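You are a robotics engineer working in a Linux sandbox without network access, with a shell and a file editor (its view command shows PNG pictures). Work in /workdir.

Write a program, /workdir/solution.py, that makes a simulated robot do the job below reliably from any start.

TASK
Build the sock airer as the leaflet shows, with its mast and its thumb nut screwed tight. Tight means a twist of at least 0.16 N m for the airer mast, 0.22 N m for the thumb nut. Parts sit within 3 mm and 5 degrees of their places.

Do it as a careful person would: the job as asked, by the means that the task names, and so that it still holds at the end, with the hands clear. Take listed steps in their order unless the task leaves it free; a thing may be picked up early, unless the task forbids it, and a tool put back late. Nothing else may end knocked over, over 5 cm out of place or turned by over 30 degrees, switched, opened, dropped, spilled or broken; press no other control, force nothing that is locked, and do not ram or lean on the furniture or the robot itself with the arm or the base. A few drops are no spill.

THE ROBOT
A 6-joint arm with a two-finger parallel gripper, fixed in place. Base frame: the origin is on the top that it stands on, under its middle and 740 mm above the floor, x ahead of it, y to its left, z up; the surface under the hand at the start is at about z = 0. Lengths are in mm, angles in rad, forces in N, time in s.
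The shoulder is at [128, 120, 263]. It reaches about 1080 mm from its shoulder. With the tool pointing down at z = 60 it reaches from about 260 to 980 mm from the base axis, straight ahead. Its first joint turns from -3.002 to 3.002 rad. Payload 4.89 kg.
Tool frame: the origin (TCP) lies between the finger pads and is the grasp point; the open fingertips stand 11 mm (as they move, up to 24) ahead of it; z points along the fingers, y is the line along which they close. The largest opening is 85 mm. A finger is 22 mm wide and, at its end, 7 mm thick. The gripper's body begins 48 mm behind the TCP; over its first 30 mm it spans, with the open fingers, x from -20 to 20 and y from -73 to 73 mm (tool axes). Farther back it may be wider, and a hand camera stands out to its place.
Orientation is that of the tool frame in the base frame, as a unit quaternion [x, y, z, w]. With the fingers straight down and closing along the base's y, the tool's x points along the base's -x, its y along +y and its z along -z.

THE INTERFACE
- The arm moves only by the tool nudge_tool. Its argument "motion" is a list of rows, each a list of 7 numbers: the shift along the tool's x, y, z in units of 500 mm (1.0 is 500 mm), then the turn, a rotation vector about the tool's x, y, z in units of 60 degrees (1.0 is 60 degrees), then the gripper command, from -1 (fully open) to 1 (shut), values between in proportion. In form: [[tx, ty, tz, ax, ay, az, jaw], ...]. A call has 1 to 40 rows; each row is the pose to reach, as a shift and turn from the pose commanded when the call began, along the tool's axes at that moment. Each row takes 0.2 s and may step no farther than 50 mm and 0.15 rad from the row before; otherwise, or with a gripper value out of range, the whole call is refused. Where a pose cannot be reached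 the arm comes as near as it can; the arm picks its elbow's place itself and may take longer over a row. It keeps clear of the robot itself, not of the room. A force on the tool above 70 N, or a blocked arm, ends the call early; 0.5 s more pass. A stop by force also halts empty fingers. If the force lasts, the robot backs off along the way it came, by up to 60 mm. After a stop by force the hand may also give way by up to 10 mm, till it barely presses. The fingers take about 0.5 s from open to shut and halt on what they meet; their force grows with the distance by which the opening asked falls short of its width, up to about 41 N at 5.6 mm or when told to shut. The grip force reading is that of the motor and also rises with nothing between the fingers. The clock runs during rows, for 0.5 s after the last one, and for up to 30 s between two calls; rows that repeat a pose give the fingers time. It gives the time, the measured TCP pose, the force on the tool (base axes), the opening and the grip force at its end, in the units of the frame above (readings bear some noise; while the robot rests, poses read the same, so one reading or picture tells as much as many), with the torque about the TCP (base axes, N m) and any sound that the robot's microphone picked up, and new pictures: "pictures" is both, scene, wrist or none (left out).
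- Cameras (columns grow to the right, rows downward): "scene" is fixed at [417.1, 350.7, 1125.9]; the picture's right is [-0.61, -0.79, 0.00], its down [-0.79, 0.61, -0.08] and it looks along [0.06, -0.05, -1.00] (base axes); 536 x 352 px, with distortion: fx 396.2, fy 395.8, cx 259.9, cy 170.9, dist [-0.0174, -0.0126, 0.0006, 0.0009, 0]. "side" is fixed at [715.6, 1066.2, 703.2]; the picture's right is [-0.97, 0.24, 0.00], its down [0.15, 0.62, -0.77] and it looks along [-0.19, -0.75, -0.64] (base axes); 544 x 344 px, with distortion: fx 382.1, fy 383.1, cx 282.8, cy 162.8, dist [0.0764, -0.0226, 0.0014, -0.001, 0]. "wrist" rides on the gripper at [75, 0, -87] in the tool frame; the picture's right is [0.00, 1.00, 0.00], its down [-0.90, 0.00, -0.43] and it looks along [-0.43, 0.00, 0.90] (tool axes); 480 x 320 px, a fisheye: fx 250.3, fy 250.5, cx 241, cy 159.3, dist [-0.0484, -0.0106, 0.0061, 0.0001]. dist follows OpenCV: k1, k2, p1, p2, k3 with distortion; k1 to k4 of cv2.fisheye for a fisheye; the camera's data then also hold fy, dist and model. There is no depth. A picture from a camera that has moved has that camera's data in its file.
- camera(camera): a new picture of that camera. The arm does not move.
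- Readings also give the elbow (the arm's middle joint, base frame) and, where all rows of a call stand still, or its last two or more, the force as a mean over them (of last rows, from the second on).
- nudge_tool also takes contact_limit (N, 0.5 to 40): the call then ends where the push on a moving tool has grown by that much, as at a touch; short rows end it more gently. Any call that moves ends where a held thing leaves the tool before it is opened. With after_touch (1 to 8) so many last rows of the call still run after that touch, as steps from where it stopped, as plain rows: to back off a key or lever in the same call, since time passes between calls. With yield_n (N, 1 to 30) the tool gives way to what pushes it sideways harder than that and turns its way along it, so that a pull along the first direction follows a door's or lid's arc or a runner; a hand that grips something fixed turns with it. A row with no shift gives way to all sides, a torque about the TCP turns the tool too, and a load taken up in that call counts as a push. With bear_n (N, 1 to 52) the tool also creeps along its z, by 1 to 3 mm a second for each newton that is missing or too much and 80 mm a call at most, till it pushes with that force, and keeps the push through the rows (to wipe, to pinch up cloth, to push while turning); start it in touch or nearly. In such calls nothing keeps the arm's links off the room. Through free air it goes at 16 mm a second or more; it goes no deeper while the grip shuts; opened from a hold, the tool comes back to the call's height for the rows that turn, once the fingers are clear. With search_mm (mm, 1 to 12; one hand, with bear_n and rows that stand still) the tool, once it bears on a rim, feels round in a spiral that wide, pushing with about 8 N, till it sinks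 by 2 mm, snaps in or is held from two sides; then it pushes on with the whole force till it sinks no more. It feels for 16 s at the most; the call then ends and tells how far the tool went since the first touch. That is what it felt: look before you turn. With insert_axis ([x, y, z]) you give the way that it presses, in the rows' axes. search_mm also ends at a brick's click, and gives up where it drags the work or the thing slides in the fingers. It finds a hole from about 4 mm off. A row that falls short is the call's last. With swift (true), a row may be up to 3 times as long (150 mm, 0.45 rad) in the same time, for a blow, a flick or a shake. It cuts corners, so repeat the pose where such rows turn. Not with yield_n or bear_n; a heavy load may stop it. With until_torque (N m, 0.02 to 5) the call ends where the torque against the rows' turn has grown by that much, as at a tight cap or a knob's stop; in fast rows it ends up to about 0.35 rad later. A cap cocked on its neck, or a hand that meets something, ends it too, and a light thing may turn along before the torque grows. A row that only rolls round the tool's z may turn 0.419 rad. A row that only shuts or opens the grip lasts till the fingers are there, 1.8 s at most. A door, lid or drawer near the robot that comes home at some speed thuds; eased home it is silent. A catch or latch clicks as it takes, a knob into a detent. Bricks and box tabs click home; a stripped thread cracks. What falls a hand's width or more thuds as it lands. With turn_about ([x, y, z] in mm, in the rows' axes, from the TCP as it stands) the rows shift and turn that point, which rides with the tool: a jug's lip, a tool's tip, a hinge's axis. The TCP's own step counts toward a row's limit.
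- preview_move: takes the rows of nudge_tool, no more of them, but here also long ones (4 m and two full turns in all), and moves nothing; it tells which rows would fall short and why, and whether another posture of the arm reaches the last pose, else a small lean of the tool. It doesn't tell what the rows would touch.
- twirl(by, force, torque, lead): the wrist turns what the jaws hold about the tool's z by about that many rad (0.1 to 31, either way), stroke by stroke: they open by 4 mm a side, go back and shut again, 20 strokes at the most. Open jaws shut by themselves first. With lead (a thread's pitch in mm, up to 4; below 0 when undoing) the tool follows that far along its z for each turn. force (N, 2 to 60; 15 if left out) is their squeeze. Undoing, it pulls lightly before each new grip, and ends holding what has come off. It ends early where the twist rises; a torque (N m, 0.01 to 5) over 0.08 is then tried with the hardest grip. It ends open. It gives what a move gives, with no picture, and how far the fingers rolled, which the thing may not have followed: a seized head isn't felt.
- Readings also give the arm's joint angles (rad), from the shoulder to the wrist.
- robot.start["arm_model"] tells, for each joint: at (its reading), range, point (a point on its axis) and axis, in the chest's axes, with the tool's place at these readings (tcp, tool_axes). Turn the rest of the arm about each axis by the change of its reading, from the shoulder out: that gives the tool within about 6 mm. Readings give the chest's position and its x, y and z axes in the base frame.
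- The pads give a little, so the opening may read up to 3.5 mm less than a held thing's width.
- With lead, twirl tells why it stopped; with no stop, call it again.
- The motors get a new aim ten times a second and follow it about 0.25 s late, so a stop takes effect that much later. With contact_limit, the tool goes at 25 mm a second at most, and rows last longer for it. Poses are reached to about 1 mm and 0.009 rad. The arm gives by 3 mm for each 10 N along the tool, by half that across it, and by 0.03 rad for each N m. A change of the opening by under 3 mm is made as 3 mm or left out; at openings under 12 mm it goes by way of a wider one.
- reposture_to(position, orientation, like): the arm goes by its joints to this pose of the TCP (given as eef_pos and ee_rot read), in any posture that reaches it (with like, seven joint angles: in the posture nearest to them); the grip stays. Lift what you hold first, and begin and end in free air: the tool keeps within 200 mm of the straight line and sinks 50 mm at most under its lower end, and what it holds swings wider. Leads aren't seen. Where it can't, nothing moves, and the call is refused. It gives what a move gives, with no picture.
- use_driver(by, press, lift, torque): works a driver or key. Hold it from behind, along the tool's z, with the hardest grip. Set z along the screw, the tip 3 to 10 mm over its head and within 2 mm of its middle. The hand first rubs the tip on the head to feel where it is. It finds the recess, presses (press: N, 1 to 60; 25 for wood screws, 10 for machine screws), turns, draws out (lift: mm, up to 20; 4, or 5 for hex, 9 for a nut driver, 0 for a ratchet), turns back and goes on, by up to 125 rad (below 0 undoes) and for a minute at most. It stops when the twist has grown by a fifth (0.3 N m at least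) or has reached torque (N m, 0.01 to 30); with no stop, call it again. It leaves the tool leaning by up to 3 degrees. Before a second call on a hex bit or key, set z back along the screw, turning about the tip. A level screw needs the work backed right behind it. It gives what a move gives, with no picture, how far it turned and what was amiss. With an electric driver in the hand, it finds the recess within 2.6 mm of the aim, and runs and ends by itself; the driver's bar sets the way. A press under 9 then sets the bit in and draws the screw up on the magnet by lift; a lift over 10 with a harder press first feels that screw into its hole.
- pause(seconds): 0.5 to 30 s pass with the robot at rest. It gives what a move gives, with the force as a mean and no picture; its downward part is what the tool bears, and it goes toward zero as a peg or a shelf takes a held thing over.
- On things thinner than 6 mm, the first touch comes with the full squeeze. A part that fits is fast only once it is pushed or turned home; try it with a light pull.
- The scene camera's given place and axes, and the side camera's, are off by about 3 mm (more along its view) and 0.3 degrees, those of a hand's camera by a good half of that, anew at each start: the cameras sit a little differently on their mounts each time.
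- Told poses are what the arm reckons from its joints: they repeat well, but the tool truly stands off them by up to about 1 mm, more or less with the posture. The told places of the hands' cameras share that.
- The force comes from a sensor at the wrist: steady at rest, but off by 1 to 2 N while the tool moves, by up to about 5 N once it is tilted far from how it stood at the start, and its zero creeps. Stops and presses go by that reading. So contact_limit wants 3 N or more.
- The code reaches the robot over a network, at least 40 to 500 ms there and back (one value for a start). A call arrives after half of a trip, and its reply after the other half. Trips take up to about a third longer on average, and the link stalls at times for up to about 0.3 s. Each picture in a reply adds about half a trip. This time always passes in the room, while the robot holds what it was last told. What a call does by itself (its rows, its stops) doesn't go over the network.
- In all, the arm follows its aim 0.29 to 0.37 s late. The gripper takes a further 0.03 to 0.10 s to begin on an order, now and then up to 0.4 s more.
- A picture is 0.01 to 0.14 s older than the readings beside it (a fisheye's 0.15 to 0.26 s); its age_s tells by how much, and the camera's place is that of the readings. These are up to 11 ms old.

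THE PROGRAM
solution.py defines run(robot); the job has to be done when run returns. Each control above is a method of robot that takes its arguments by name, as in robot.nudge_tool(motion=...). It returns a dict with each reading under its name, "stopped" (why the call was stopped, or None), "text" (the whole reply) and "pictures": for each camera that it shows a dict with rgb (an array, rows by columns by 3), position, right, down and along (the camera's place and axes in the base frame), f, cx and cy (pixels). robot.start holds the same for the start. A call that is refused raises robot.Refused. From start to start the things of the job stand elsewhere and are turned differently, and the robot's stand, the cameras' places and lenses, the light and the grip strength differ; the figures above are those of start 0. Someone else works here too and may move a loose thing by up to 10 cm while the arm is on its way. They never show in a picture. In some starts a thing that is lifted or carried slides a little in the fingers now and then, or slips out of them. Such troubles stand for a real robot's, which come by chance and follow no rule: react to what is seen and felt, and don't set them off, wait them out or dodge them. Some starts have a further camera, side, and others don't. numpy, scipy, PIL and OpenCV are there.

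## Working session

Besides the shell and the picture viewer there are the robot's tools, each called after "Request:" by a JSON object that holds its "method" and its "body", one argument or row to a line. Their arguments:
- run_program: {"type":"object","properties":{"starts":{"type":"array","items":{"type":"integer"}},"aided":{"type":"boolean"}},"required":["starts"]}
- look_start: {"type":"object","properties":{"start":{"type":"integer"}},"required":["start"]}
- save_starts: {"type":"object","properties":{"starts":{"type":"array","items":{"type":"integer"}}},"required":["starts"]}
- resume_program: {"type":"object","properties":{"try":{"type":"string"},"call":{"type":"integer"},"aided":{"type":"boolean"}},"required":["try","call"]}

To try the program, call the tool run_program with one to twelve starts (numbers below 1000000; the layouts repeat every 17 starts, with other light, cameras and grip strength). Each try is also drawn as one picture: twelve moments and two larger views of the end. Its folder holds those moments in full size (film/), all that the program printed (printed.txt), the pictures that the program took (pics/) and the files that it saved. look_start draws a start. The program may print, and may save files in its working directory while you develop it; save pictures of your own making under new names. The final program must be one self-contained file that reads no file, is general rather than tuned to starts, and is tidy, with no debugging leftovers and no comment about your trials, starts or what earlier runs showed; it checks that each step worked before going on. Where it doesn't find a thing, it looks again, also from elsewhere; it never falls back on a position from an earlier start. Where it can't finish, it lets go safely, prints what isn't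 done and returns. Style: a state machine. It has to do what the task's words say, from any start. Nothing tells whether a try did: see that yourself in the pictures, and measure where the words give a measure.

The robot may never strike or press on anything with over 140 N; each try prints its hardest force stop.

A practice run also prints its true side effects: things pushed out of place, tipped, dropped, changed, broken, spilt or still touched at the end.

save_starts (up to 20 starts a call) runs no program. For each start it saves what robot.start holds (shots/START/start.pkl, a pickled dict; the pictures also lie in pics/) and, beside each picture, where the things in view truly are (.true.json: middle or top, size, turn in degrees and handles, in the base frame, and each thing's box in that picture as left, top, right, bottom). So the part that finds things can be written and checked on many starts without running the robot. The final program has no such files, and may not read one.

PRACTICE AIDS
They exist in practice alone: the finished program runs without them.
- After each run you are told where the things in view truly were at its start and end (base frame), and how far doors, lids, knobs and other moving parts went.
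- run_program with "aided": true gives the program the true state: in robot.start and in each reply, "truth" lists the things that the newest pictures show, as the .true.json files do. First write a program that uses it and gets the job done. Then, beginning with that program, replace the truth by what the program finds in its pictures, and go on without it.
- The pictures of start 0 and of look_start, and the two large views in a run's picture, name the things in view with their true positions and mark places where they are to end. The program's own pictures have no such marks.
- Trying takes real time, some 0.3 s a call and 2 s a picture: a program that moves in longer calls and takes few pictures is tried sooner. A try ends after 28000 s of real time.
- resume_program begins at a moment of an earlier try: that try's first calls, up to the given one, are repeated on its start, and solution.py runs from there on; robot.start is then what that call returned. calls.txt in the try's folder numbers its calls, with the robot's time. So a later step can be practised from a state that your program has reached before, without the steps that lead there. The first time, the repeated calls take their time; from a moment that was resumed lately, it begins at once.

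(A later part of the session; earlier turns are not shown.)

```bash
cd /workdir; grep -h -E "DROP|OUTCOME" runs/041_start*/log.txt; ls runs | tail -12; wc -l src/*.py
```

```text
  DROP crown at r 67 z 320 arms 0 view 24 -> r 340 z 29 tilt 90 frame [ -61. -344.]
  OUTCOME ok 4 DROP crown at r 67 z 320 arms 0 view 24 -> r 340 z 29 tilt 90 frame [ -61. -344.]
  DROP arm at r 101 z 320 arms 0 view 43 -> r 121 z 6 tilt 97 frame [169. -69.]
  DROP arm at r 88 z 320 arms 0 view 57 -> r 114 z 6 tilt 88 frame [157. -78.]
  DROP arm at r 207 z 320 arms 2 view 73 -> r 270 z 4 tilt 90 frame [-188. -141.]
  OUTCOME ok 3 DROP arm at r 101 z 320 arms 0 view 43 -> r 121 z 6 tilt 97 frame [169. -69.]
  OUTCOME ok 5 DROP arm at r 88 z 320 arms 0 view 57 -> r 114 z 6 tilt 88 frame [157. -78.]
  OUTCOME ok 5 DROP arm at r 207 z 320 arms 2 view 73 -> r 270 z 4 tilt 90 frame [-188. -141.]
  DROP disc at r 122 z 265 arms 6 view 153 -> r 141 z 4 tilt 0 frame [  73. -165.]
  OUTCOME ok 2 DROP disc at r 122 z 265 arms 6 view 153 -> r 141 z 4 tilt 0 frame [  73. -165.]
  DROP nut at r 172 z 320 arms 6 view 175 -> r 312 z 13 tilt 180 frame [367.  -4.]
  OUTCOME FAIL 14 DROP nut at r 172 z 320 arms 6 view 175 -> r 312 z 13 tilt 180 frame [367.  -4.] | call 677 | now r 381 z 17 tilt 90 frame [-160. -339.]
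  DROP mast at r 196 z 127 arms 0 view 23 -> r 224 z 21 tilt 90 frame [ 191. -180.]
  OUTCOME ok 1 DROP mast at r 196 z 127 arms 0 view 23 -> r 224 z 21 tilt 90 frame [ 191. -180.]
  DROP arm at r 185 z 320 arms 0 view 43 -> r 115 z 4 tilt 90 frame [ 111. -104.]
  DROP arm at r 124 z 224 arms 1 view 55 -> r 76 z 18 tilt 138 frame [ 83. -75.]
  OUTCOME ok 3 DROP arm at r 124 z 224 arms 1 view 55 -> r 76 z 18 tilt 138 frame [ 83. -75.]
  OUTCOME ok 4 DROP arm at r 185 z 320 arms 0 view 43 -> r 115 z 4 tilt 90 frame [ 111. -104.]
  DROP disc at r 73 z 271 arms 6 view 111 -> r 98 z 209 tilt 3 frame [109. -63.]
  OUTCOME FAIL 6 DROP disc at r 73 z 271 arms 6 view 111 -> r 98 z 209 tilt 3 frame [109. -63.] | call 457 | now r 98 z 209 tilt 3 frame [109. -63.]
  DROP nut at r 93 z 320 arms 6 view 150 -> r 102 z 13 tilt 180 frame [  92. -108.]
  OUTCOME FAIL 14 DROP nut at r 93 z 320 arms 6 view 150 -> r 102 z 13 tilt 180 frame [  92. -108.] | call 557 | now r 292 z 17 tilt 90 frame [-120. -302.]
  DROP dish at r 149 z 106 arms 0 view 13 -> r 182 z 11 tilt 0 frame [  -4. -210.]
  OUTCOME ok 1 DROP dish at r 149 z 106 arms 0 view 13 -> r 182 z 11 tilt 0 frame [  -4. -210.]
  DROP mast at r 212 z 170 arms 0 view 26 -> r 261 z 15 tilt 93 frame [198. -88.]
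  OUTCOME ok 1 DROP mast at r 212 z 170 arms 0 view 26 -> r 261 z 15 tilt 93 frame [198. -88.]
  DROP crown at r 85 z 271 arms 0 view 42 -> r 107 z 12 tilt 0 frame [-145.  -97.]
  OUTCOME ok 1 DROP crown at r 85 z 271 arms 0 view 42 -> r 107 z 12 tilt 0 frame [-145.  -97.]
  DROP arm at r 142 z 193 arms 1 view 59 -> r 154 z 44 tilt 90 frame [-210.  -21.]
  DROP arm at r 188 z 320 arms 2 view 71 -> r 190 z 4 tilt 90 frame [  75. -172.]
  OUTCOME ok 3 DROP arm at r 142 z 193 arms 1 view 59 -> r 154 z 44 tilt 90 frame [-210.  -21.]
  OUTCOME ok 4 DROP arm at r 188 z 320 arms 2 view 71 -> r 190 z 4 tilt 90 frame [  75. -172.]
  DROP disc at r 47 z 320 arms 6 view 129 -> r 182 z 4 tilt 0 frame [117.  18.]
  OUTCOME ok 1 DROP disc at r 47 z 320 arms 6 view 129 -> r 182 z 4 tilt 0 frame [117.  18.]
  DROP nut at r 128 z 271 arms 6 view 144 -> r 143 z 13 tilt 0 frame [  27. -151.]
  OUTCOME ok 2 DROP nut at r 128 z 271 arms 6 view 144 -> r 143 z 13 tilt 0 frame [  27. -151.]
  DROP mast at r 111 z 121 arms 0 view 59 -> r 137 z 16 tilt 92 frame [78. 12.]
  OUTCOME FAIL 5 DROP mast at r 111 z 121 arms 0 view 59 -> r 137 z 16 tilt 92 frame [78. 12.] | call 156 | now r 137 z 16 tilt 92 frame [78. 12.]
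  DROP dish at r 77 z 104 arms 0 view 13 -> r 124 z 19 tilt 7 frame [   1. -149.]
  OUTCOME ok 1 DROP dish at r 77 z 104 arms 0 view 13 -> r 124 z 19 tilt 7 frame [   1. -149.]
  DROP crown at r 124 z 271 arms 0 view 33 -> r 148 z 29 tilt 90 frame [ -67. -116.]
  OUTCOME ok 4 DROP crown at r 124 z 271 arms 0 view 33 -> r 148 z 29 tilt 90 frame [ -67. -116.]
  DROP arm at r 77 z 320 arms 0 view 59 -> r 143 z 4 tilt 90 frame [194. -89.]
  DROP arm at r 184 z 320 arms 2 view 75 -> r 247 z 4 tilt 90 frame [-173. -125.]
  OUTCOME ok 4 DROP arm at r 184 z 320 arms 2 view 75 -> r 247 z 4 tilt 90 frame [-173. -125.]
  OUTCOME ok 7 DROP arm at r 77 z 320 arms 0 view 59 -> r 143 z 4 tilt 90 frame [194. -89.]
  DROP disc at r 201 z 320 arms 6 view 157 -> r 204 z 4 tilt 0 frame [ 105. -238.]
  OUTCOME ok 1 DROP disc at r 201 z 320 arms 6 view 157 -> r 204 z 4 tilt 0 frame [ 105. -238.]
  DROP nut at r 75 z 265 arms 6 view 170 -> r 99 z 13 tilt 180 frame [134.  25.]
  OUTCOME ok 4 DROP nut at r 75 z 265 arms 6 view 170 -> r 99 z 13 tilt 180 frame [134.  25.]
  DROP dish at r 130 z 107 arms 0 view 43 -> r 166 z 18 tilt 7 frame [-55. -92.]
  OUTCOME ok 2 DROP dish at r 130 z 107 arms 0 view 43 -> r 166 z 18 tilt 7 frame [-55. -92.]
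  DROP arm at r 190 z 320 arms 0 view 75 -> r 247 z 21 tilt 0 frame [-272. -301.]
  OUTCOME ok 2 DROP arm at r 190 z 320 arms 0 view 75 -> r 247 z 21 tilt 0 frame [-272. -301.]
  DROP arm at r 172 z 320 arms 1 view 99 -> r 133 z 4 tilt 90 frame [-137. -133.]
  DROP arm at r 58 z 263 arms 1 view 107 -> r 91 z 12 tilt 113 frame [-115. -174.]
  DROP arm at r 154 z 320 arms 2 view 135 -> r 263 z 10 tilt 95 frame [ 203. -117.]
  OUTCOME ok 2 DROP arm at r 172 z 320 arms 1 view 99 -> r 133 z 4 tilt 90 frame [-137. -133.]
  OUTCOME ok 3 DROP arm at r 58 z 263 arms 1 view 107 -> r 91 z 12 tilt 113 frame [-115. -174.]
  OUTCOME ok 3 DROP arm at r 154 z 320 arms 2 view 135 -> r 263 z 10 tilt 95 frame [ 203. -117.]
  DROP disc at r 122 z 320 arms 6 view 185 -> r 183 z 4 tilt 0 frame [ 145. -242.]
  OUTCOME ok 1 DROP disc at r 122 z 320 arms 6 view 185 -> r 183 z 4 tilt 0 frame [ 145. -242.]
  DROP nut at r 77 z 278 arms 6 view 198 -> r 177 z 13 tilt 180 frame [ 133. -180.]
  OUTCOME ok 4 DROP nut at r 77 z 278 arms 6 view 198 -> r 177 z 13 tilt 180 frame [ 133. -180.]
  DROP dish at r 102 z 106 arms 0 view 13 -> r 146 z 11 tilt 0 frame [ -75. -188.]
  OUTCOME ok 1 DROP dish at r 102 z 106 arms 0 view 13 -> r 146 z 11 tilt 0 frame [ -75. -188.]
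  DROP crown at r 194 z 320 arms 0 view 33 -> unseen
  OUTCOME ok 4 DROP crown at r 194 z 320 arms 0 view 33 -> unseen
  DROP arm at r 165 z 320 arms 0 view 61 -> r 208 z 4 tilt 90 frame [89. 54.]
  DROP arm at r 204 z 320 arms 0 view 69 -> r 170 z 29 tilt 0 frame [ 237. -151.]
  OUTCOME ok 2 DROP arm at r 204 z 320 arms 0 view 69 -> r 170 z 29 tilt 0 frame [ 237. -151.]
  OUTCOME ok 4 DROP arm at r 165 z 320 arms 0 view 61 -> r 208 z 4 tilt 90 frame [89. 54.]
  DROP disc at r 155 z 320 arms 6 view 129 -> r 141 z 4 tilt 0 frame [ -16. -266.]
  OUTCOME FAIL 14 DROP disc at r 155 z 320 arms 6 view 129 -> r 141 z 4 tilt 0 frame [ -16. -266.] | call 491 | now r 141 z 4 tilt 0 frame [ -16. -266.]
  DROP nut at r 123 z 273 arms 6 view 150 -> r 300 z 17 tilt 90 frame [-123.   79.]
  OUTCOME FAIL 14 DROP nut at r 123 z 273 arms 6 view 150 -> r 300 z 17 tilt 90 frame [-123.   79.] | call 568 | now r 300 z 17 tilt 90 frame [-123.   79.]
  DROP arm at r 96 z 320 arms 1 view 32 -> r 124 z 23 tilt 3 frame [-108. -158.]
  OUTCOME ok 1 DROP arm at r 96 z 320 arms 1 view 32 -> r 124 z 23 tilt 3 frame [-108. -158.]
  DROP disc at r 182 z 233 arms 6 view 58 -> unseen
  OUTCOME ok 1 DROP disc at r 182 z 233 arms 6 view 58 -> unseen
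  DROP nut at r 168 z 238 arms 6 view 71 -> r 294 z 13 tilt 0 frame [ 163. -436.]
  OUTCOME ok 1 DROP nut at r 168 z 238 arms 6 view 71 -> r 294 z 13 tilt 0 frame [ 163. -436.]
040_start69
040_start70
040_start71
040_start72
041_start0
041_start1
041_start2
041_start3
041_start4
041_start5
041_start6
041_start7
    97 src/debug.py
   126 src/hand.py
   520 src/job.py
   154 src/kin.py
   373 src/parts.py
   398 src/plan.py
   339 src/vision.py
    52 src/x_arm.py
     1 src/x_model.py
    13 src/x_util.py
  2073 total
```

```bash
cd /workdir; cat src/job.py
```

```text
# ---------------------------------------------------------------- the job

@dataclass
class Fitting:
    """How a part goes on: heights of its origin when set down and of the rim that it has to pass, the height
    from which it is let go, the force and width of its search, and how far the hand stands back to see past it."""
    height: float
    rim: float
    drop: float
    force: float
    width: float
    peek: float = 0.0


@dataclass
class Thread:
    """How a part is screwed on: the TCP's height over its origin, and the twist to give it, in N m."""
    hold: float
    opening: float
    torque: float


FITTINGS = {DISH: Fitting(SEAT[DISH], STUD_TOP, 3, 6, 3, 35), MAST: Fitting(42, STUD_TOP, 2, 8, 4),
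            CROWN: Fitting(SEAT[CROWN], MAST_TOP, 3, 6, 3), ARM: Fitting(SEAT[ARM], SEAT[ARM] + TANG, 4, 4, 2, 15),
            DISC: Fitting(SEAT[DISC], MAST_TOP, 2, 5, 3), NUT: Fitting(225, MAST_TOP, 2, 6, 3)}
THREADS = {MAST: Thread(144, 40, 0.24), NUT: Thread(28, 48, 0.3)}
AWKWARD, TRIES_PER_GRASP, PATIENCE = 4.0, 3, 14


State = Enum("State", "SURVEY CALIBRATE CHOOSE SEEK LOOK GRASP SET_ASIDE AIM INSERT RELEASE CHECK SCREW "
                      "RECOVER GIVE_UP DONE")


class Missing(Trouble):
    """A part is not where it was."""

    def __init__(self, part):
        super().__init__(f"the {part.kind.name} is not where it was")
        self.part = part


class Job:
    """The state machine. Each state is the method of its name and gives the next state."""

    def __init__(self, robot):
        self.robot, self.hand = robot, Hand(robot)
        self.room = Room(self.hand.kinematics)
        self.part, self.missing = self.room.foot, None
        self.grip, self.seat, self.aside = None, None, False
        self.surveyed, self.shunned, self.vain_places, self.moved_aside = [], [], [], set()
        self.misses = self.vain_searches = 0

    def run(self):
        state = State.SURVEY
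        while state is not State.DONE:
            try:
                state = getattr(self, state.name.lower())()
            except (Trouble, self.robot.Refused) as trouble:
                print(f"{state.name.lower()}, {self.part.kind.name}: {trouble}")
                state = self.after(trouble, state)

    def after(self, trouble, state):
        """The state that deals with a trouble."""
        self.part.troubles += 1
        if state is State.GIVE_UP:
            return State.DONE
        if isinstance(trouble, Slipped) and state is State.INSERT:
            return State.RELEASE
        if isinstance(trouble, Slipped):
            self.part.pose = self.load_pose().at_height(0)
            self.missing = None if self.part.kind is ARM else self.part
        elif isinstance(trouble, Missing):
            self.missing = trouble.part
        elif isinstance(trouble, OutOfReach) and state in (State.LOOK, State.GRASP) and self.grip:
            self.shunned.append(self.grip)
        elif state in (State.AIM, State.INSERT):
            self.misses += 1
            self.aside = self.aside or self.misses >= TRIES_PER_GRASP
        return State.RECOVER if self.part.troubles < PATIENCE else State.GIVE_UP

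    # ------------------------------------------------------------ moving and looking

    def space(self, opening=None):
        if self.hand.holding:
            return self.room.space(self.grip.width, self.part, self.grip.pose.inv())
        return self.room.space(opening or self.hand.opening)

    def go(self, goal, opening=None):
        """Takes the hand to a pose by a clear way."""
        route = self.space(opening).route(self.hand.pose, goal)
        if route is None:
            raise Trouble("there is no clear way")
        if opening and not self.hand.holding:
            self.hand.opening = opening
        self.hand.move(*route)

    def rise(self):
        self.hand.move(self.space().way_up(self.hand.pose, SKY)[1])

    def over(self, point, height, leans=(0.0,), yaws=YAWS):
        """The easiest pose that points the hand at a place from a height."""
        space, poses = self.space(), [pointing_down(yaw, lean) for lean in leans for yaw in yaws]
        poses = [Pose(point - R[:, 2] * (height - point[2]) / -R[2, 2], R) for R in poses]
        return min(poses, key=lambda pose: space.cost(pose, 3) + 0.1 * pose.gap(self.hand.pose)[1])

    def overview(self, aside=0.0):
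        """Views from high over the work, on the line from the robot to where the scene camera looks, or beside it."""
        camera, origin = told_camera(self.robot.start["pictures"]["scene"]), self.hand.kinematics.origin
        way = bearing(camera.p - camera.R[:, 2] * camera.p[2] / camera.R[2, 2] - origin) + aside
        views = [self.hand.scene_view()]
        for reach, side in ((430, 1), (430, -1), (720, -1), (720, 1)):
            pose = Pose(origin + reach * heading(way), pointing_down(way + side * math.pi / 2)).at_height(SKY)
            if self.space().cost(pose, 3) < 2:
                self.go(pose, NARROW_OPENING)
                views.append(self.hand.wrist_view())
        return views + [self.hand.scene_view()]

    def load_pose(self):
        return self.hand.pose @ self.grip.pose.inv()

    def unhidden(self, view, part):
        """A view without the load, and without what stands higher than a part."""
        bodies = [other.pose(other.kind.points) for other in self.room.others(part)
                  if other.pose.p[2] > part.pose.p[2] + 9 and not (self.hand.holding and other is self.part)]
        if self.hand.holding and part is not self.part:
            bodies.append(self.load_pose()(self.part.kind.points))
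        return view.without(bodies)

    def sightings(self, views, part, last=None):
        """Where some views suggest that a part lies, the likeliest first, leaving out what is accounted for."""
        def rank(score, pose, view):
            near_last = last is not None and math.hypot(*(pose.p - last.p)[:2]) < 200
            return np.linalg.norm(pose.p - view.camera.p) / 3000 - score - 0.2 * near_last

        others = self.room.others(part)
        twins = [other.pose(other.kind.points) for other in others if other.kind is part.kind]
        others = [other for other in others if not (other.fitted and (part.fitted or other.pose.p[2] > 100))]
        found = [(rank(score, pose, view), Part(part.kind, pose))
                 for view in views for score, pose in spot(view.without(twins), part.kind)]
        return [self.room.rested(seen) for _, seen in sorted(found, key=lambda pair: pair[0])
                if self.room.is_open_table(seen.middle) and not any(other.covers(seen.middle) for other in others)]

    def lay_out(self):
        """Places the parts and the furniture from the survey's views. Only small parts may stay unfound."""
        racks = find_racks(self.surveyed, self.hand.kinematics.origin)
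        if len(racks) < 2:
            raise Trouble("the racks of arms were not found")
        for part in self.room.parts:
            part.pose = None
        self.room.furnish(racks, self.surveyed)
        for part in self.room.parts:
            part.pose = part.pose or next(iter(self.sightings(self.surveyed, part)), None)
        if self.room.foot.pose is None:
            raise Trouble("the foot was not found")

    def recognise(self, part, view, known=True):
        """Measures a loose part in a close view, where it was or wherever else near there that view shows it.

        Gives how far it was off, sideways.
        """
        clear, before, least = self.unhidden(view, part), part.middle, 0.42 if part.kind is MAST else 0.58
        fit = fit_loose(clear, part.kind, part.pose, self.room.levels)
        if part.kind is not ARM and not (known and fit.good(least + 0.12)):
            guesses = [pose for pose in self.sightings([view], part) if math.dist(pose(part.kind.middle), before) < 140]
            guesses = guesses[:16 if part.kind in TIPPING else 3]
            fit = best_fit([fit] + [fit_loose(clear, part.kind, guess, self.room.levels) for guess in guesses])
        if not fit.good(least):
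            raise Missing(part)
        part.pose = fit.pose
        return math.hypot(*(part.middle - before)[:2])

    def views_round(self, point):
        """Views of a place from up to four sides, each from as near as there is room."""
        def cost(pose):
            x, y, z = (pose @ mount).inv()(point)
            aside = math.hypot(0.5 * math.atan2(x, z), math.atan2(y, z) + 0.15)
            return space.cost(pose, 2) + 10 * aside ** 2 if aside < 0.45 else BLOCKED

        views, space, mount = [], self.space(FULL_OPENING), self.hand.mount
        turns = [pointing_down(yaw, lean) for lean in (0, 0.3, -0.3, 0.6, -0.6) for yaw in YAWS]
        for side in self.hand.kinematics.swivel(point) + YAWS[3::6]:
            for height in (240, 320, 400):
                eye = Pose(point + 120 * heading(side)).at_height(height).p
                pose = min((Pose(eye - R @ mount.p, R) for R in turns), key=cost)
                if cost(pose) < 2.5:
                    self.go(pose, FULL_OPENING)
                    views.append(self.hand.wrist_view())
                    break
        return views

    def confirm(self, part, guess):
        """Looks closely at a place where a part may lie."""
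        if part is self.room.foot:
            self.room.move_airer(guess.p)
            self.go(self.over(part.middle, SKY), FULL_OPENING)
            return self.measure_airer(self.hand.wrist_view())
        part.pose = guess
        if part.kind is not ARM:
            self.go(self.over(part.middle, 150, (0, 0.5, -0.5)), FULL_OPENING)
            return self.recognise(part, self.hand.wrist_view(), known=False)
        twins = [other.pose(ARM.shape.edges[:, 0]) for other in self.room.others(part) if other.kind is ARM]
        fit = fit_fallen_arm([view.without(twins) for view in self.views_round(part.middle)], guess)
        if not (fit.good(0.58) and self.room.is_open_table(fit.pose(BAR_MIDDLE))):
            raise Missing(part)
        part.pose = fit.pose

    def measure_airer(self, view):
        foot = self.room.foot
        fit = fit_shape(self.unhidden(view, foot), FOOT.shape, foot.pose, (15, 15, 0, 0, 0, 0))
        if not fit.good():
            raise Missing(foot)
        self.room.move_airer(fit.pose.p)

    def measure_crown(self, view):
        crown = self.room.crown
        shape = crown_shape(tuple(self.room.open_pockets()))
        fit = fit_shape(self.unhidden(view, crown), shape, crown.pose, (3, 3, 0.5, 0.03, 0.03, 0.15), NEAR,
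                        crown.pose.shifted(12 * UP))
        if not fit.good():
            raise Trouble("the crown is not seen on the mast")
        self.room.move_crown(fit.pose)

    def measure_load(self, view):
        """Measures the part in the fingers. One that has slid far in them is to be laid down and taken anew."""
        guess = view.tool @ self.grip.pose.inv()
        fit = fit_held(view, self.part.kind, guess)
        if not fit.good():
            raise Trouble("it is not seen in the fingers")
        self.grip = replace(self.grip, pose=fit.pose.inv() @ view.tool)
        if fit.pose.gap(guess)[1] > 0.14:
            self.aside = True
            raise Trouble("it has swung in the fingers")

    def see_seated(self, part, play):
        """Measures a part on the airer, from other sides if it does not show from here."""
        for attempt in range(3):
            if attempt:
                yaw = bearing(self.hand.pose.R[:, 0]) + 2
                self.go(self.over(part.middle, part.pose.p[2] + part.kind.height + 70, yaws=(yaw, yaw + 0.5)))
            view = self.hand.wrist_view()
            fit = fit_seated(self.unhidden(view, part), part.kind, part.pose, play)
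            if fit.good():
                return fit
        part.fitted = False
        raise Missing(part)

    # ------------------------------------------------------------ where parts go

    def seats(self, part):
        """The poses that a part may be set down in, each with a cost."""
        axis = self.room.foot.pose.at_height(FITTINGS[part.kind].height).p
        if part.kind is ARM:
            return self.room.pocket_seats()
        if part.kind is CROWN:
            blind = self.hand.kinematics.swivel(axis)
            return [(0, Pose(axis, turn((blind + pocket_angle(i + 0.5)) * UP))) for i in range(POCKETS)]
        return [(0, Pose(axis, turn(yaw * UP))) for yaw in YAWS]

    def plan_grasp(self):
        """Picks the grasp, and decides whether the part has to be laid down elsewhere first."""
        part, room, near = self.part, self.room, self.hand.pose
        self.aside = self.aside or (part.kind in TIPPING and not part.upright)
        cost, grasp = (BLOCKED, None) if self.aside else room.best_grasp(part, self.seats(part), near, self.shunned)
        if cost >= BLOCKED or (cost > AWKWARD and part.kind is not ARM and part not in self.moved_aside):
            other_cost, other = room.best_grasp(part, room.resting_places(part), near, self.shunned, rough=True)
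            if other_cost < cost - 2:
                self.aside, grasp = True, other
        self.grip = grasp

    def height_over_seat(self):
        return self.load_pose().p[2] - self.seat.p[2]

    # ------------------------------------------------------------ the states

    def survey(self):
        """Finds the kit and what stands round it."""
        hand, origin = self.hand, self.hand.kinematics.origin
        hand.move(Pose(origin + 430 * heading(bearing(hand.pose.p - origin)), hand.pose.R).at_height(SKY))
        self.surveyed += self.overview(0.1 * self.room.foot.troubles)
        self.lay_out()
        return State.CALIBRATE

    def calibrate(self):
        """Finds how the hand's camera sits, from views of the foot from several sides."""
        foot, views = self.room.foot, []
        ahead = self.hand.kinematics.swivel(foot.pose.p)
        for yaw, lean, height in ((1.0, 0, 130), (2.1, -0.3, 200), (3.1, 0.35, 120), (4.2, -0.2, 100), (5.3, 0, 180)):
            pose = self.over(foot.pose.p, height, [lean], [ahead + yaw])
            self.go(pose if self.space().cost(pose, 2) < 2 else self.over(foot.pose.p, height + 30), FULL_OPENING)
            views.append(self.hand.wrist_view())
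        places = [fit_shape(view, FOOT.shape, foot.pose, (15, 15, 0, 0, 0, 0)).pose.p for view in views]
        correction, fit = fit_mount(views, FOOT.shape, Pose(np.median(places, 0)))
        if not fit.good(0.5):
            raise Missing(foot)
        self.hand.mount = self.hand.mount @ correction
        for view in self.surveyed:
            view.camera = view.tool @ self.hand.mount if view.tool else view.camera
        self.lay_out()
        self.room.move_airer(fit.pose.p)
        return State.CHOOSE

    def choose(self):
        """Takes up the next part in the leaflet's order."""
        room = self.room
        loose = [part for part in room.parts if not part.fitted]
        if not loose:
            self.rise()
            return State.DONE
        self.part, self.aside, self.shunned = loose[0], False, []
        if self.part.kind is ARM:
            self.part = min((part for part in loose if part.kind is ARM),
                            key=lambda part: (part.troubles, np.linalg.norm(part.middle - room.foot.pose.p)))
            for later in loose:
                if len(room.open_pockets()) == POCKETS and later.kind is not ARM and later.pose is not None \
                        and later not in self.moved_aside and room.cost_under_arms(later) > AWKWARD:
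                    self.part, self.aside = later, True
        self.missing = self.part if self.part.pose is None else None
        return State.SEEK if self.missing else State.LOOK

    def seek(self):
        """Looks for a missing part from above, then closely at the likeliest places that have not been tried."""
        part, dish, tries = self.missing, self.room.of_kind(DISH)[0], 0
        last, marker = part.pose, dish if part is self.room.foot and dish.fitted else part
        views = self.overview((0, 0.5, -0.5)[self.vain_searches % 3])
        for guess in self.sightings(views, marker, last=last):
            place = Part(part.kind, guess).middle
            visits = sum(np.linalg.norm(place - old) < 35 for old in self.vain_places)
            if tries < 4 and visits <= self.vain_searches // 2:
                tries += 1
                self.vain_places.append(place)
                with contextlib.suppress(Trouble):
                    self.confirm(part, guess)
                    self.missing, self.vain_searches, self.vain_places = None, 0, []
                    return self.resume()
        if part is self.room.foot:
            self.room.move_airer(last.p)
        part.pose = last
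        self.vain_searches += 1
        if self.vain_searches > 4:
            return State.GIVE_UP
        raise Trouble(f"the {part.kind.name} is nowhere to be seen")

    def look(self):
        """Measures the part from above, from over its likely grasp if it has one."""
        part = self.part
        if part.kind is ARM and part.troubles:
            self.confirm(part, part.pose)
        self.plan_grasp()
        if self.grip:
            self.go(backed(part.pose @ self.grip.pose, HOVER), self.grip.opening)
        else:
            self.go(self.over(part.middle, 150, (0, 0.5, -0.5)), FULL_OPENING)
        if self.recognise(part, self.hand.wrist_view()) > 25:
            raise Trouble("it has moved")
        return State.GRASP

    def grasp(self):
        """Takes the part, after a last look at it between the open fingers."""
        hand, part = self.hand, self.part
        self.plan_grasp()
        if self.grip is None:
            raise Trouble("there is no room to take it")
        tool = part.pose @ self.grip.pose
        self.go(backed(tool, HOVER), self.grip.opening)
        blocked = hand.touch(backed(tool, 4))
        if self.recognise(part, hand.wrist_view()) > 4:
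            raise Trouble("it has moved")
        tool = part.pose @ self.grip.pose
        if not blocked and hand.touch(tool):
            hand.move(backed(hand.pose, 1))
        if hand.pose.gap(tool)[0] > 3.5 or not hand.shut_on(*self.grip.widths):
            self.shunned.append(self.grip)
            raise Trouble("the fingers did not get round it")
        on_airer = math.hypot(*(part.pose.p - self.room.foot.pose.p)[:2]) < 30
        lifted = hand.pose.shifted(max(LIFT, on_airer * (FITTINGS[part.kind].rim + 10 - part.pose.p[2])) * UP)
        hand.move(lifted, backed(lifted, HOVER - LIFT))
        self.misses = 0
        return State.SET_ASIDE if self.aside else State.AIM

    def set_aside(self):
        """Lays the part down where it is easy to take."""
        hand, part = self.hand, self.part
        self.seat = self.room.best_seat(part, self.grip, self.room.resting_places(part))[1]
        if self.seat is None:
            raise Trouble("there is no room to lay it down")
        tool = self.seat @ self.grip.pose
        self.go(tool.shifted(HOVER * UP))
        for _ in range(2):
            hand.touch(tool.shifted(-2 * UP), 4)
            if self.height_over_seat() < 2:
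                break
        if self.height_over_seat() > 30:
            raise Trouble("something is in the way")
        hand.open_to(self.grip.opening)
        part.pose = self.seat
        part.troubles += 1
        self.moved_aside.add(part)
        hand.move(backed(hand.pose, HOVER))
        return State.CHOOSE if part.troubles < PATIENCE else State.GIVE_UP

    def aim(self):
        """Brings the part over the airer, and measures both in one picture."""
        part, fitting = self.part, FITTINGS[self.part.kind]
        seat = self.room.best_seat(part, self.grip, self.seats(part))[1]
        if seat is None:
            raise Trouble("its seat cannot be reached")
        hover = seat.at_height(fitting.rim + 25) @ self.grip.pose
        upright = Pose(hover.p, turn(shortest_turn(hover.R[:, 2], -UP)) @ hover.R)
        self.go(hover.toward(upright, 0.6) @ Pose(-fitting.peek * EX))
        view = self.hand.wrist_view()
        self.measure_load(view)
        self.measure_airer(view)
        if part.kind is ARM:
            self.measure_crown(view)
        self.seat = self.room.best_seat(part, self.grip, [(cost + option.gap(seat)[1], option)
                                                          for cost, option in self.seats(part)])[1]
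        return State.INSERT

    def insert(self):
        """Lowers the part onto its seat, feeling for the way where it lands on a rim."""
        hand, fitting = self.hand, FITTINGS[self.part.kind]
        home, lead, up = self.seat @ self.grip.pose, self.grip.pose.inv().p, self.seat.R[:, 2]
        over_rim = home.shifted((fitting.rim - fitting.height + 2) * up)
        self.go(over_rim.shifted(15 * UP))
        if hand.touch(over_rim, 6) and hand.pose.gap(over_rim)[0] > 1.5:
            raise Trouble("it meets the rim too early")
        for _ in range(3 if self.part.kind is ARM else 1):
            hand.settle(over_rim, lead, 0.25 if self.part.kind is ARM else 0.5)
            landed = hand.touch(home.shifted(-7 * up), 4)
            if self.height_over_seat() < fitting.rim - fitting.height - 3:
                break
            if self.part.kind is ARM:
                hand.move(hand.pose.shifted(2 * up))
        if not landed:
            raise Trouble("it met no seat")
        for _ in range(3):
            before = self.height_over_seat()
            if before < fitting.drop or hand.search(-up, fitting.force, fitting.width) and self.height_over_seat() < 6:
                return State.RELEASE
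            if self.height_over_seat() > before - 1.5:
                break
        if self.height_over_seat() > fitting.drop + 0.5:
            raise Trouble(f"it stays {self.height_over_seat():.0f} mm over its seat")
        return State.RELEASE

    def release(self):
        hand, part = self.hand, self.part
        hand.open_to(self.grip.opening)
        self.room.build_in(part, self.seat)
        hand.move(backed(hand.pose, 50))
        return State.CHECK

    def check(self):
        """Sees that the part sits where it was put."""
        part = self.part
        fit = self.see_seated(part, 3.0)
        offset = Part(part.kind, fit.pose).middle - part.middle
        if part.kind is CROWN:
            self.room.move_crown(fit.pose)
        if offset[2] > (6 if part.kind is ARM else 4.5) or np.linalg.norm(offset) > 14:
            part.pose, part.fitted = fit.pose, False
            raise Trouble("it has not stayed in its seat")
        return State.SCREW if part.kind in THREADS else State.CHOOSE

    def screw(self):
        """Turns the mast or the nut from above till it is tight."""
        hand, part, thread = self.hand, self.part, THREADS[self.part.kind]
        self.go(self.over(self.room.foot.pose.p, MAST_TOP + 60), thread.opening)
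        self.measure_airer(hand.wrist_view())
        tool = Pose(self.room.foot.pose.p, hand.pose.R).at_height(part.pose.p[2] + thread.hold)
        hand.move(tool.at_height(hand.pose.p[2]))
        if hand.touch(tool) and hand.pose.gap(tool)[0] > 4:
            raise Trouble("the fingers did not get round it")
        hand.settle(tool, np.zeros(3), 0.4)
        for _ in range(5):
            rolled, tight = hand.twirl(31, thread.torque)
            part.pose = part.pose.at_height(max(part.pose.p[2] - PITCH * rolled / (2 * math.pi), SEAT[part.kind]))
            if tight:
                break
        hand.open_to(thread.opening)
        hand.move(hand.pose.at_height(MAST_TOP + 60))
        if not tight:
            raise Trouble("it does not become tight")
        self.measure_airer(hand.wrist_view())
        standing = self.see_seated(part, 0.3).pose.p[2] - SEAT[part.kind]
        if standing > 3.5:
            raise Trouble(f"it is tight {standing:.0f} mm over its seat")
        part.pose = part.pose.at_height(SEAT[part.kind])
        return State.CHOOSE

    def recover(self):
        """Gets the hand clear after a trouble."""
        hand = self.hand
        if not hand.holding:
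            hand.open_to(max(hand.opening, self.grip.opening if self.grip else FULL_OPENING))
        self.hand.move(self.space().way_up(hand.pose, min(hand.pose.p[2] + HOVER, SKY))[1])
        return State.SEEK if self.missing else self.resume()

    def resume(self):
        """The state that carries the work on."""
        if self.part is self.room.foot:
            return State.CALIBRATE if self.room.fixtures and self.part.pose else State.SURVEY
        if self.hand.holding:
            return State.SET_ASIDE if self.aside else State.AIM
        if self.part.fitted:
            return State.SCREW if self.part.kind in THREADS else State.CHOOSE
        return State.LOOK if self.grip else State.CHOOSE

    def give_up(self):
        print("not done:", ", ".join(part.kind.name for part in self.room.parts if not part.fitted))
        if self.hand.holding:
            self.set_aside()
        self.rise()
        return State.DONE


def run(robot):
    Job(robot).run()
```

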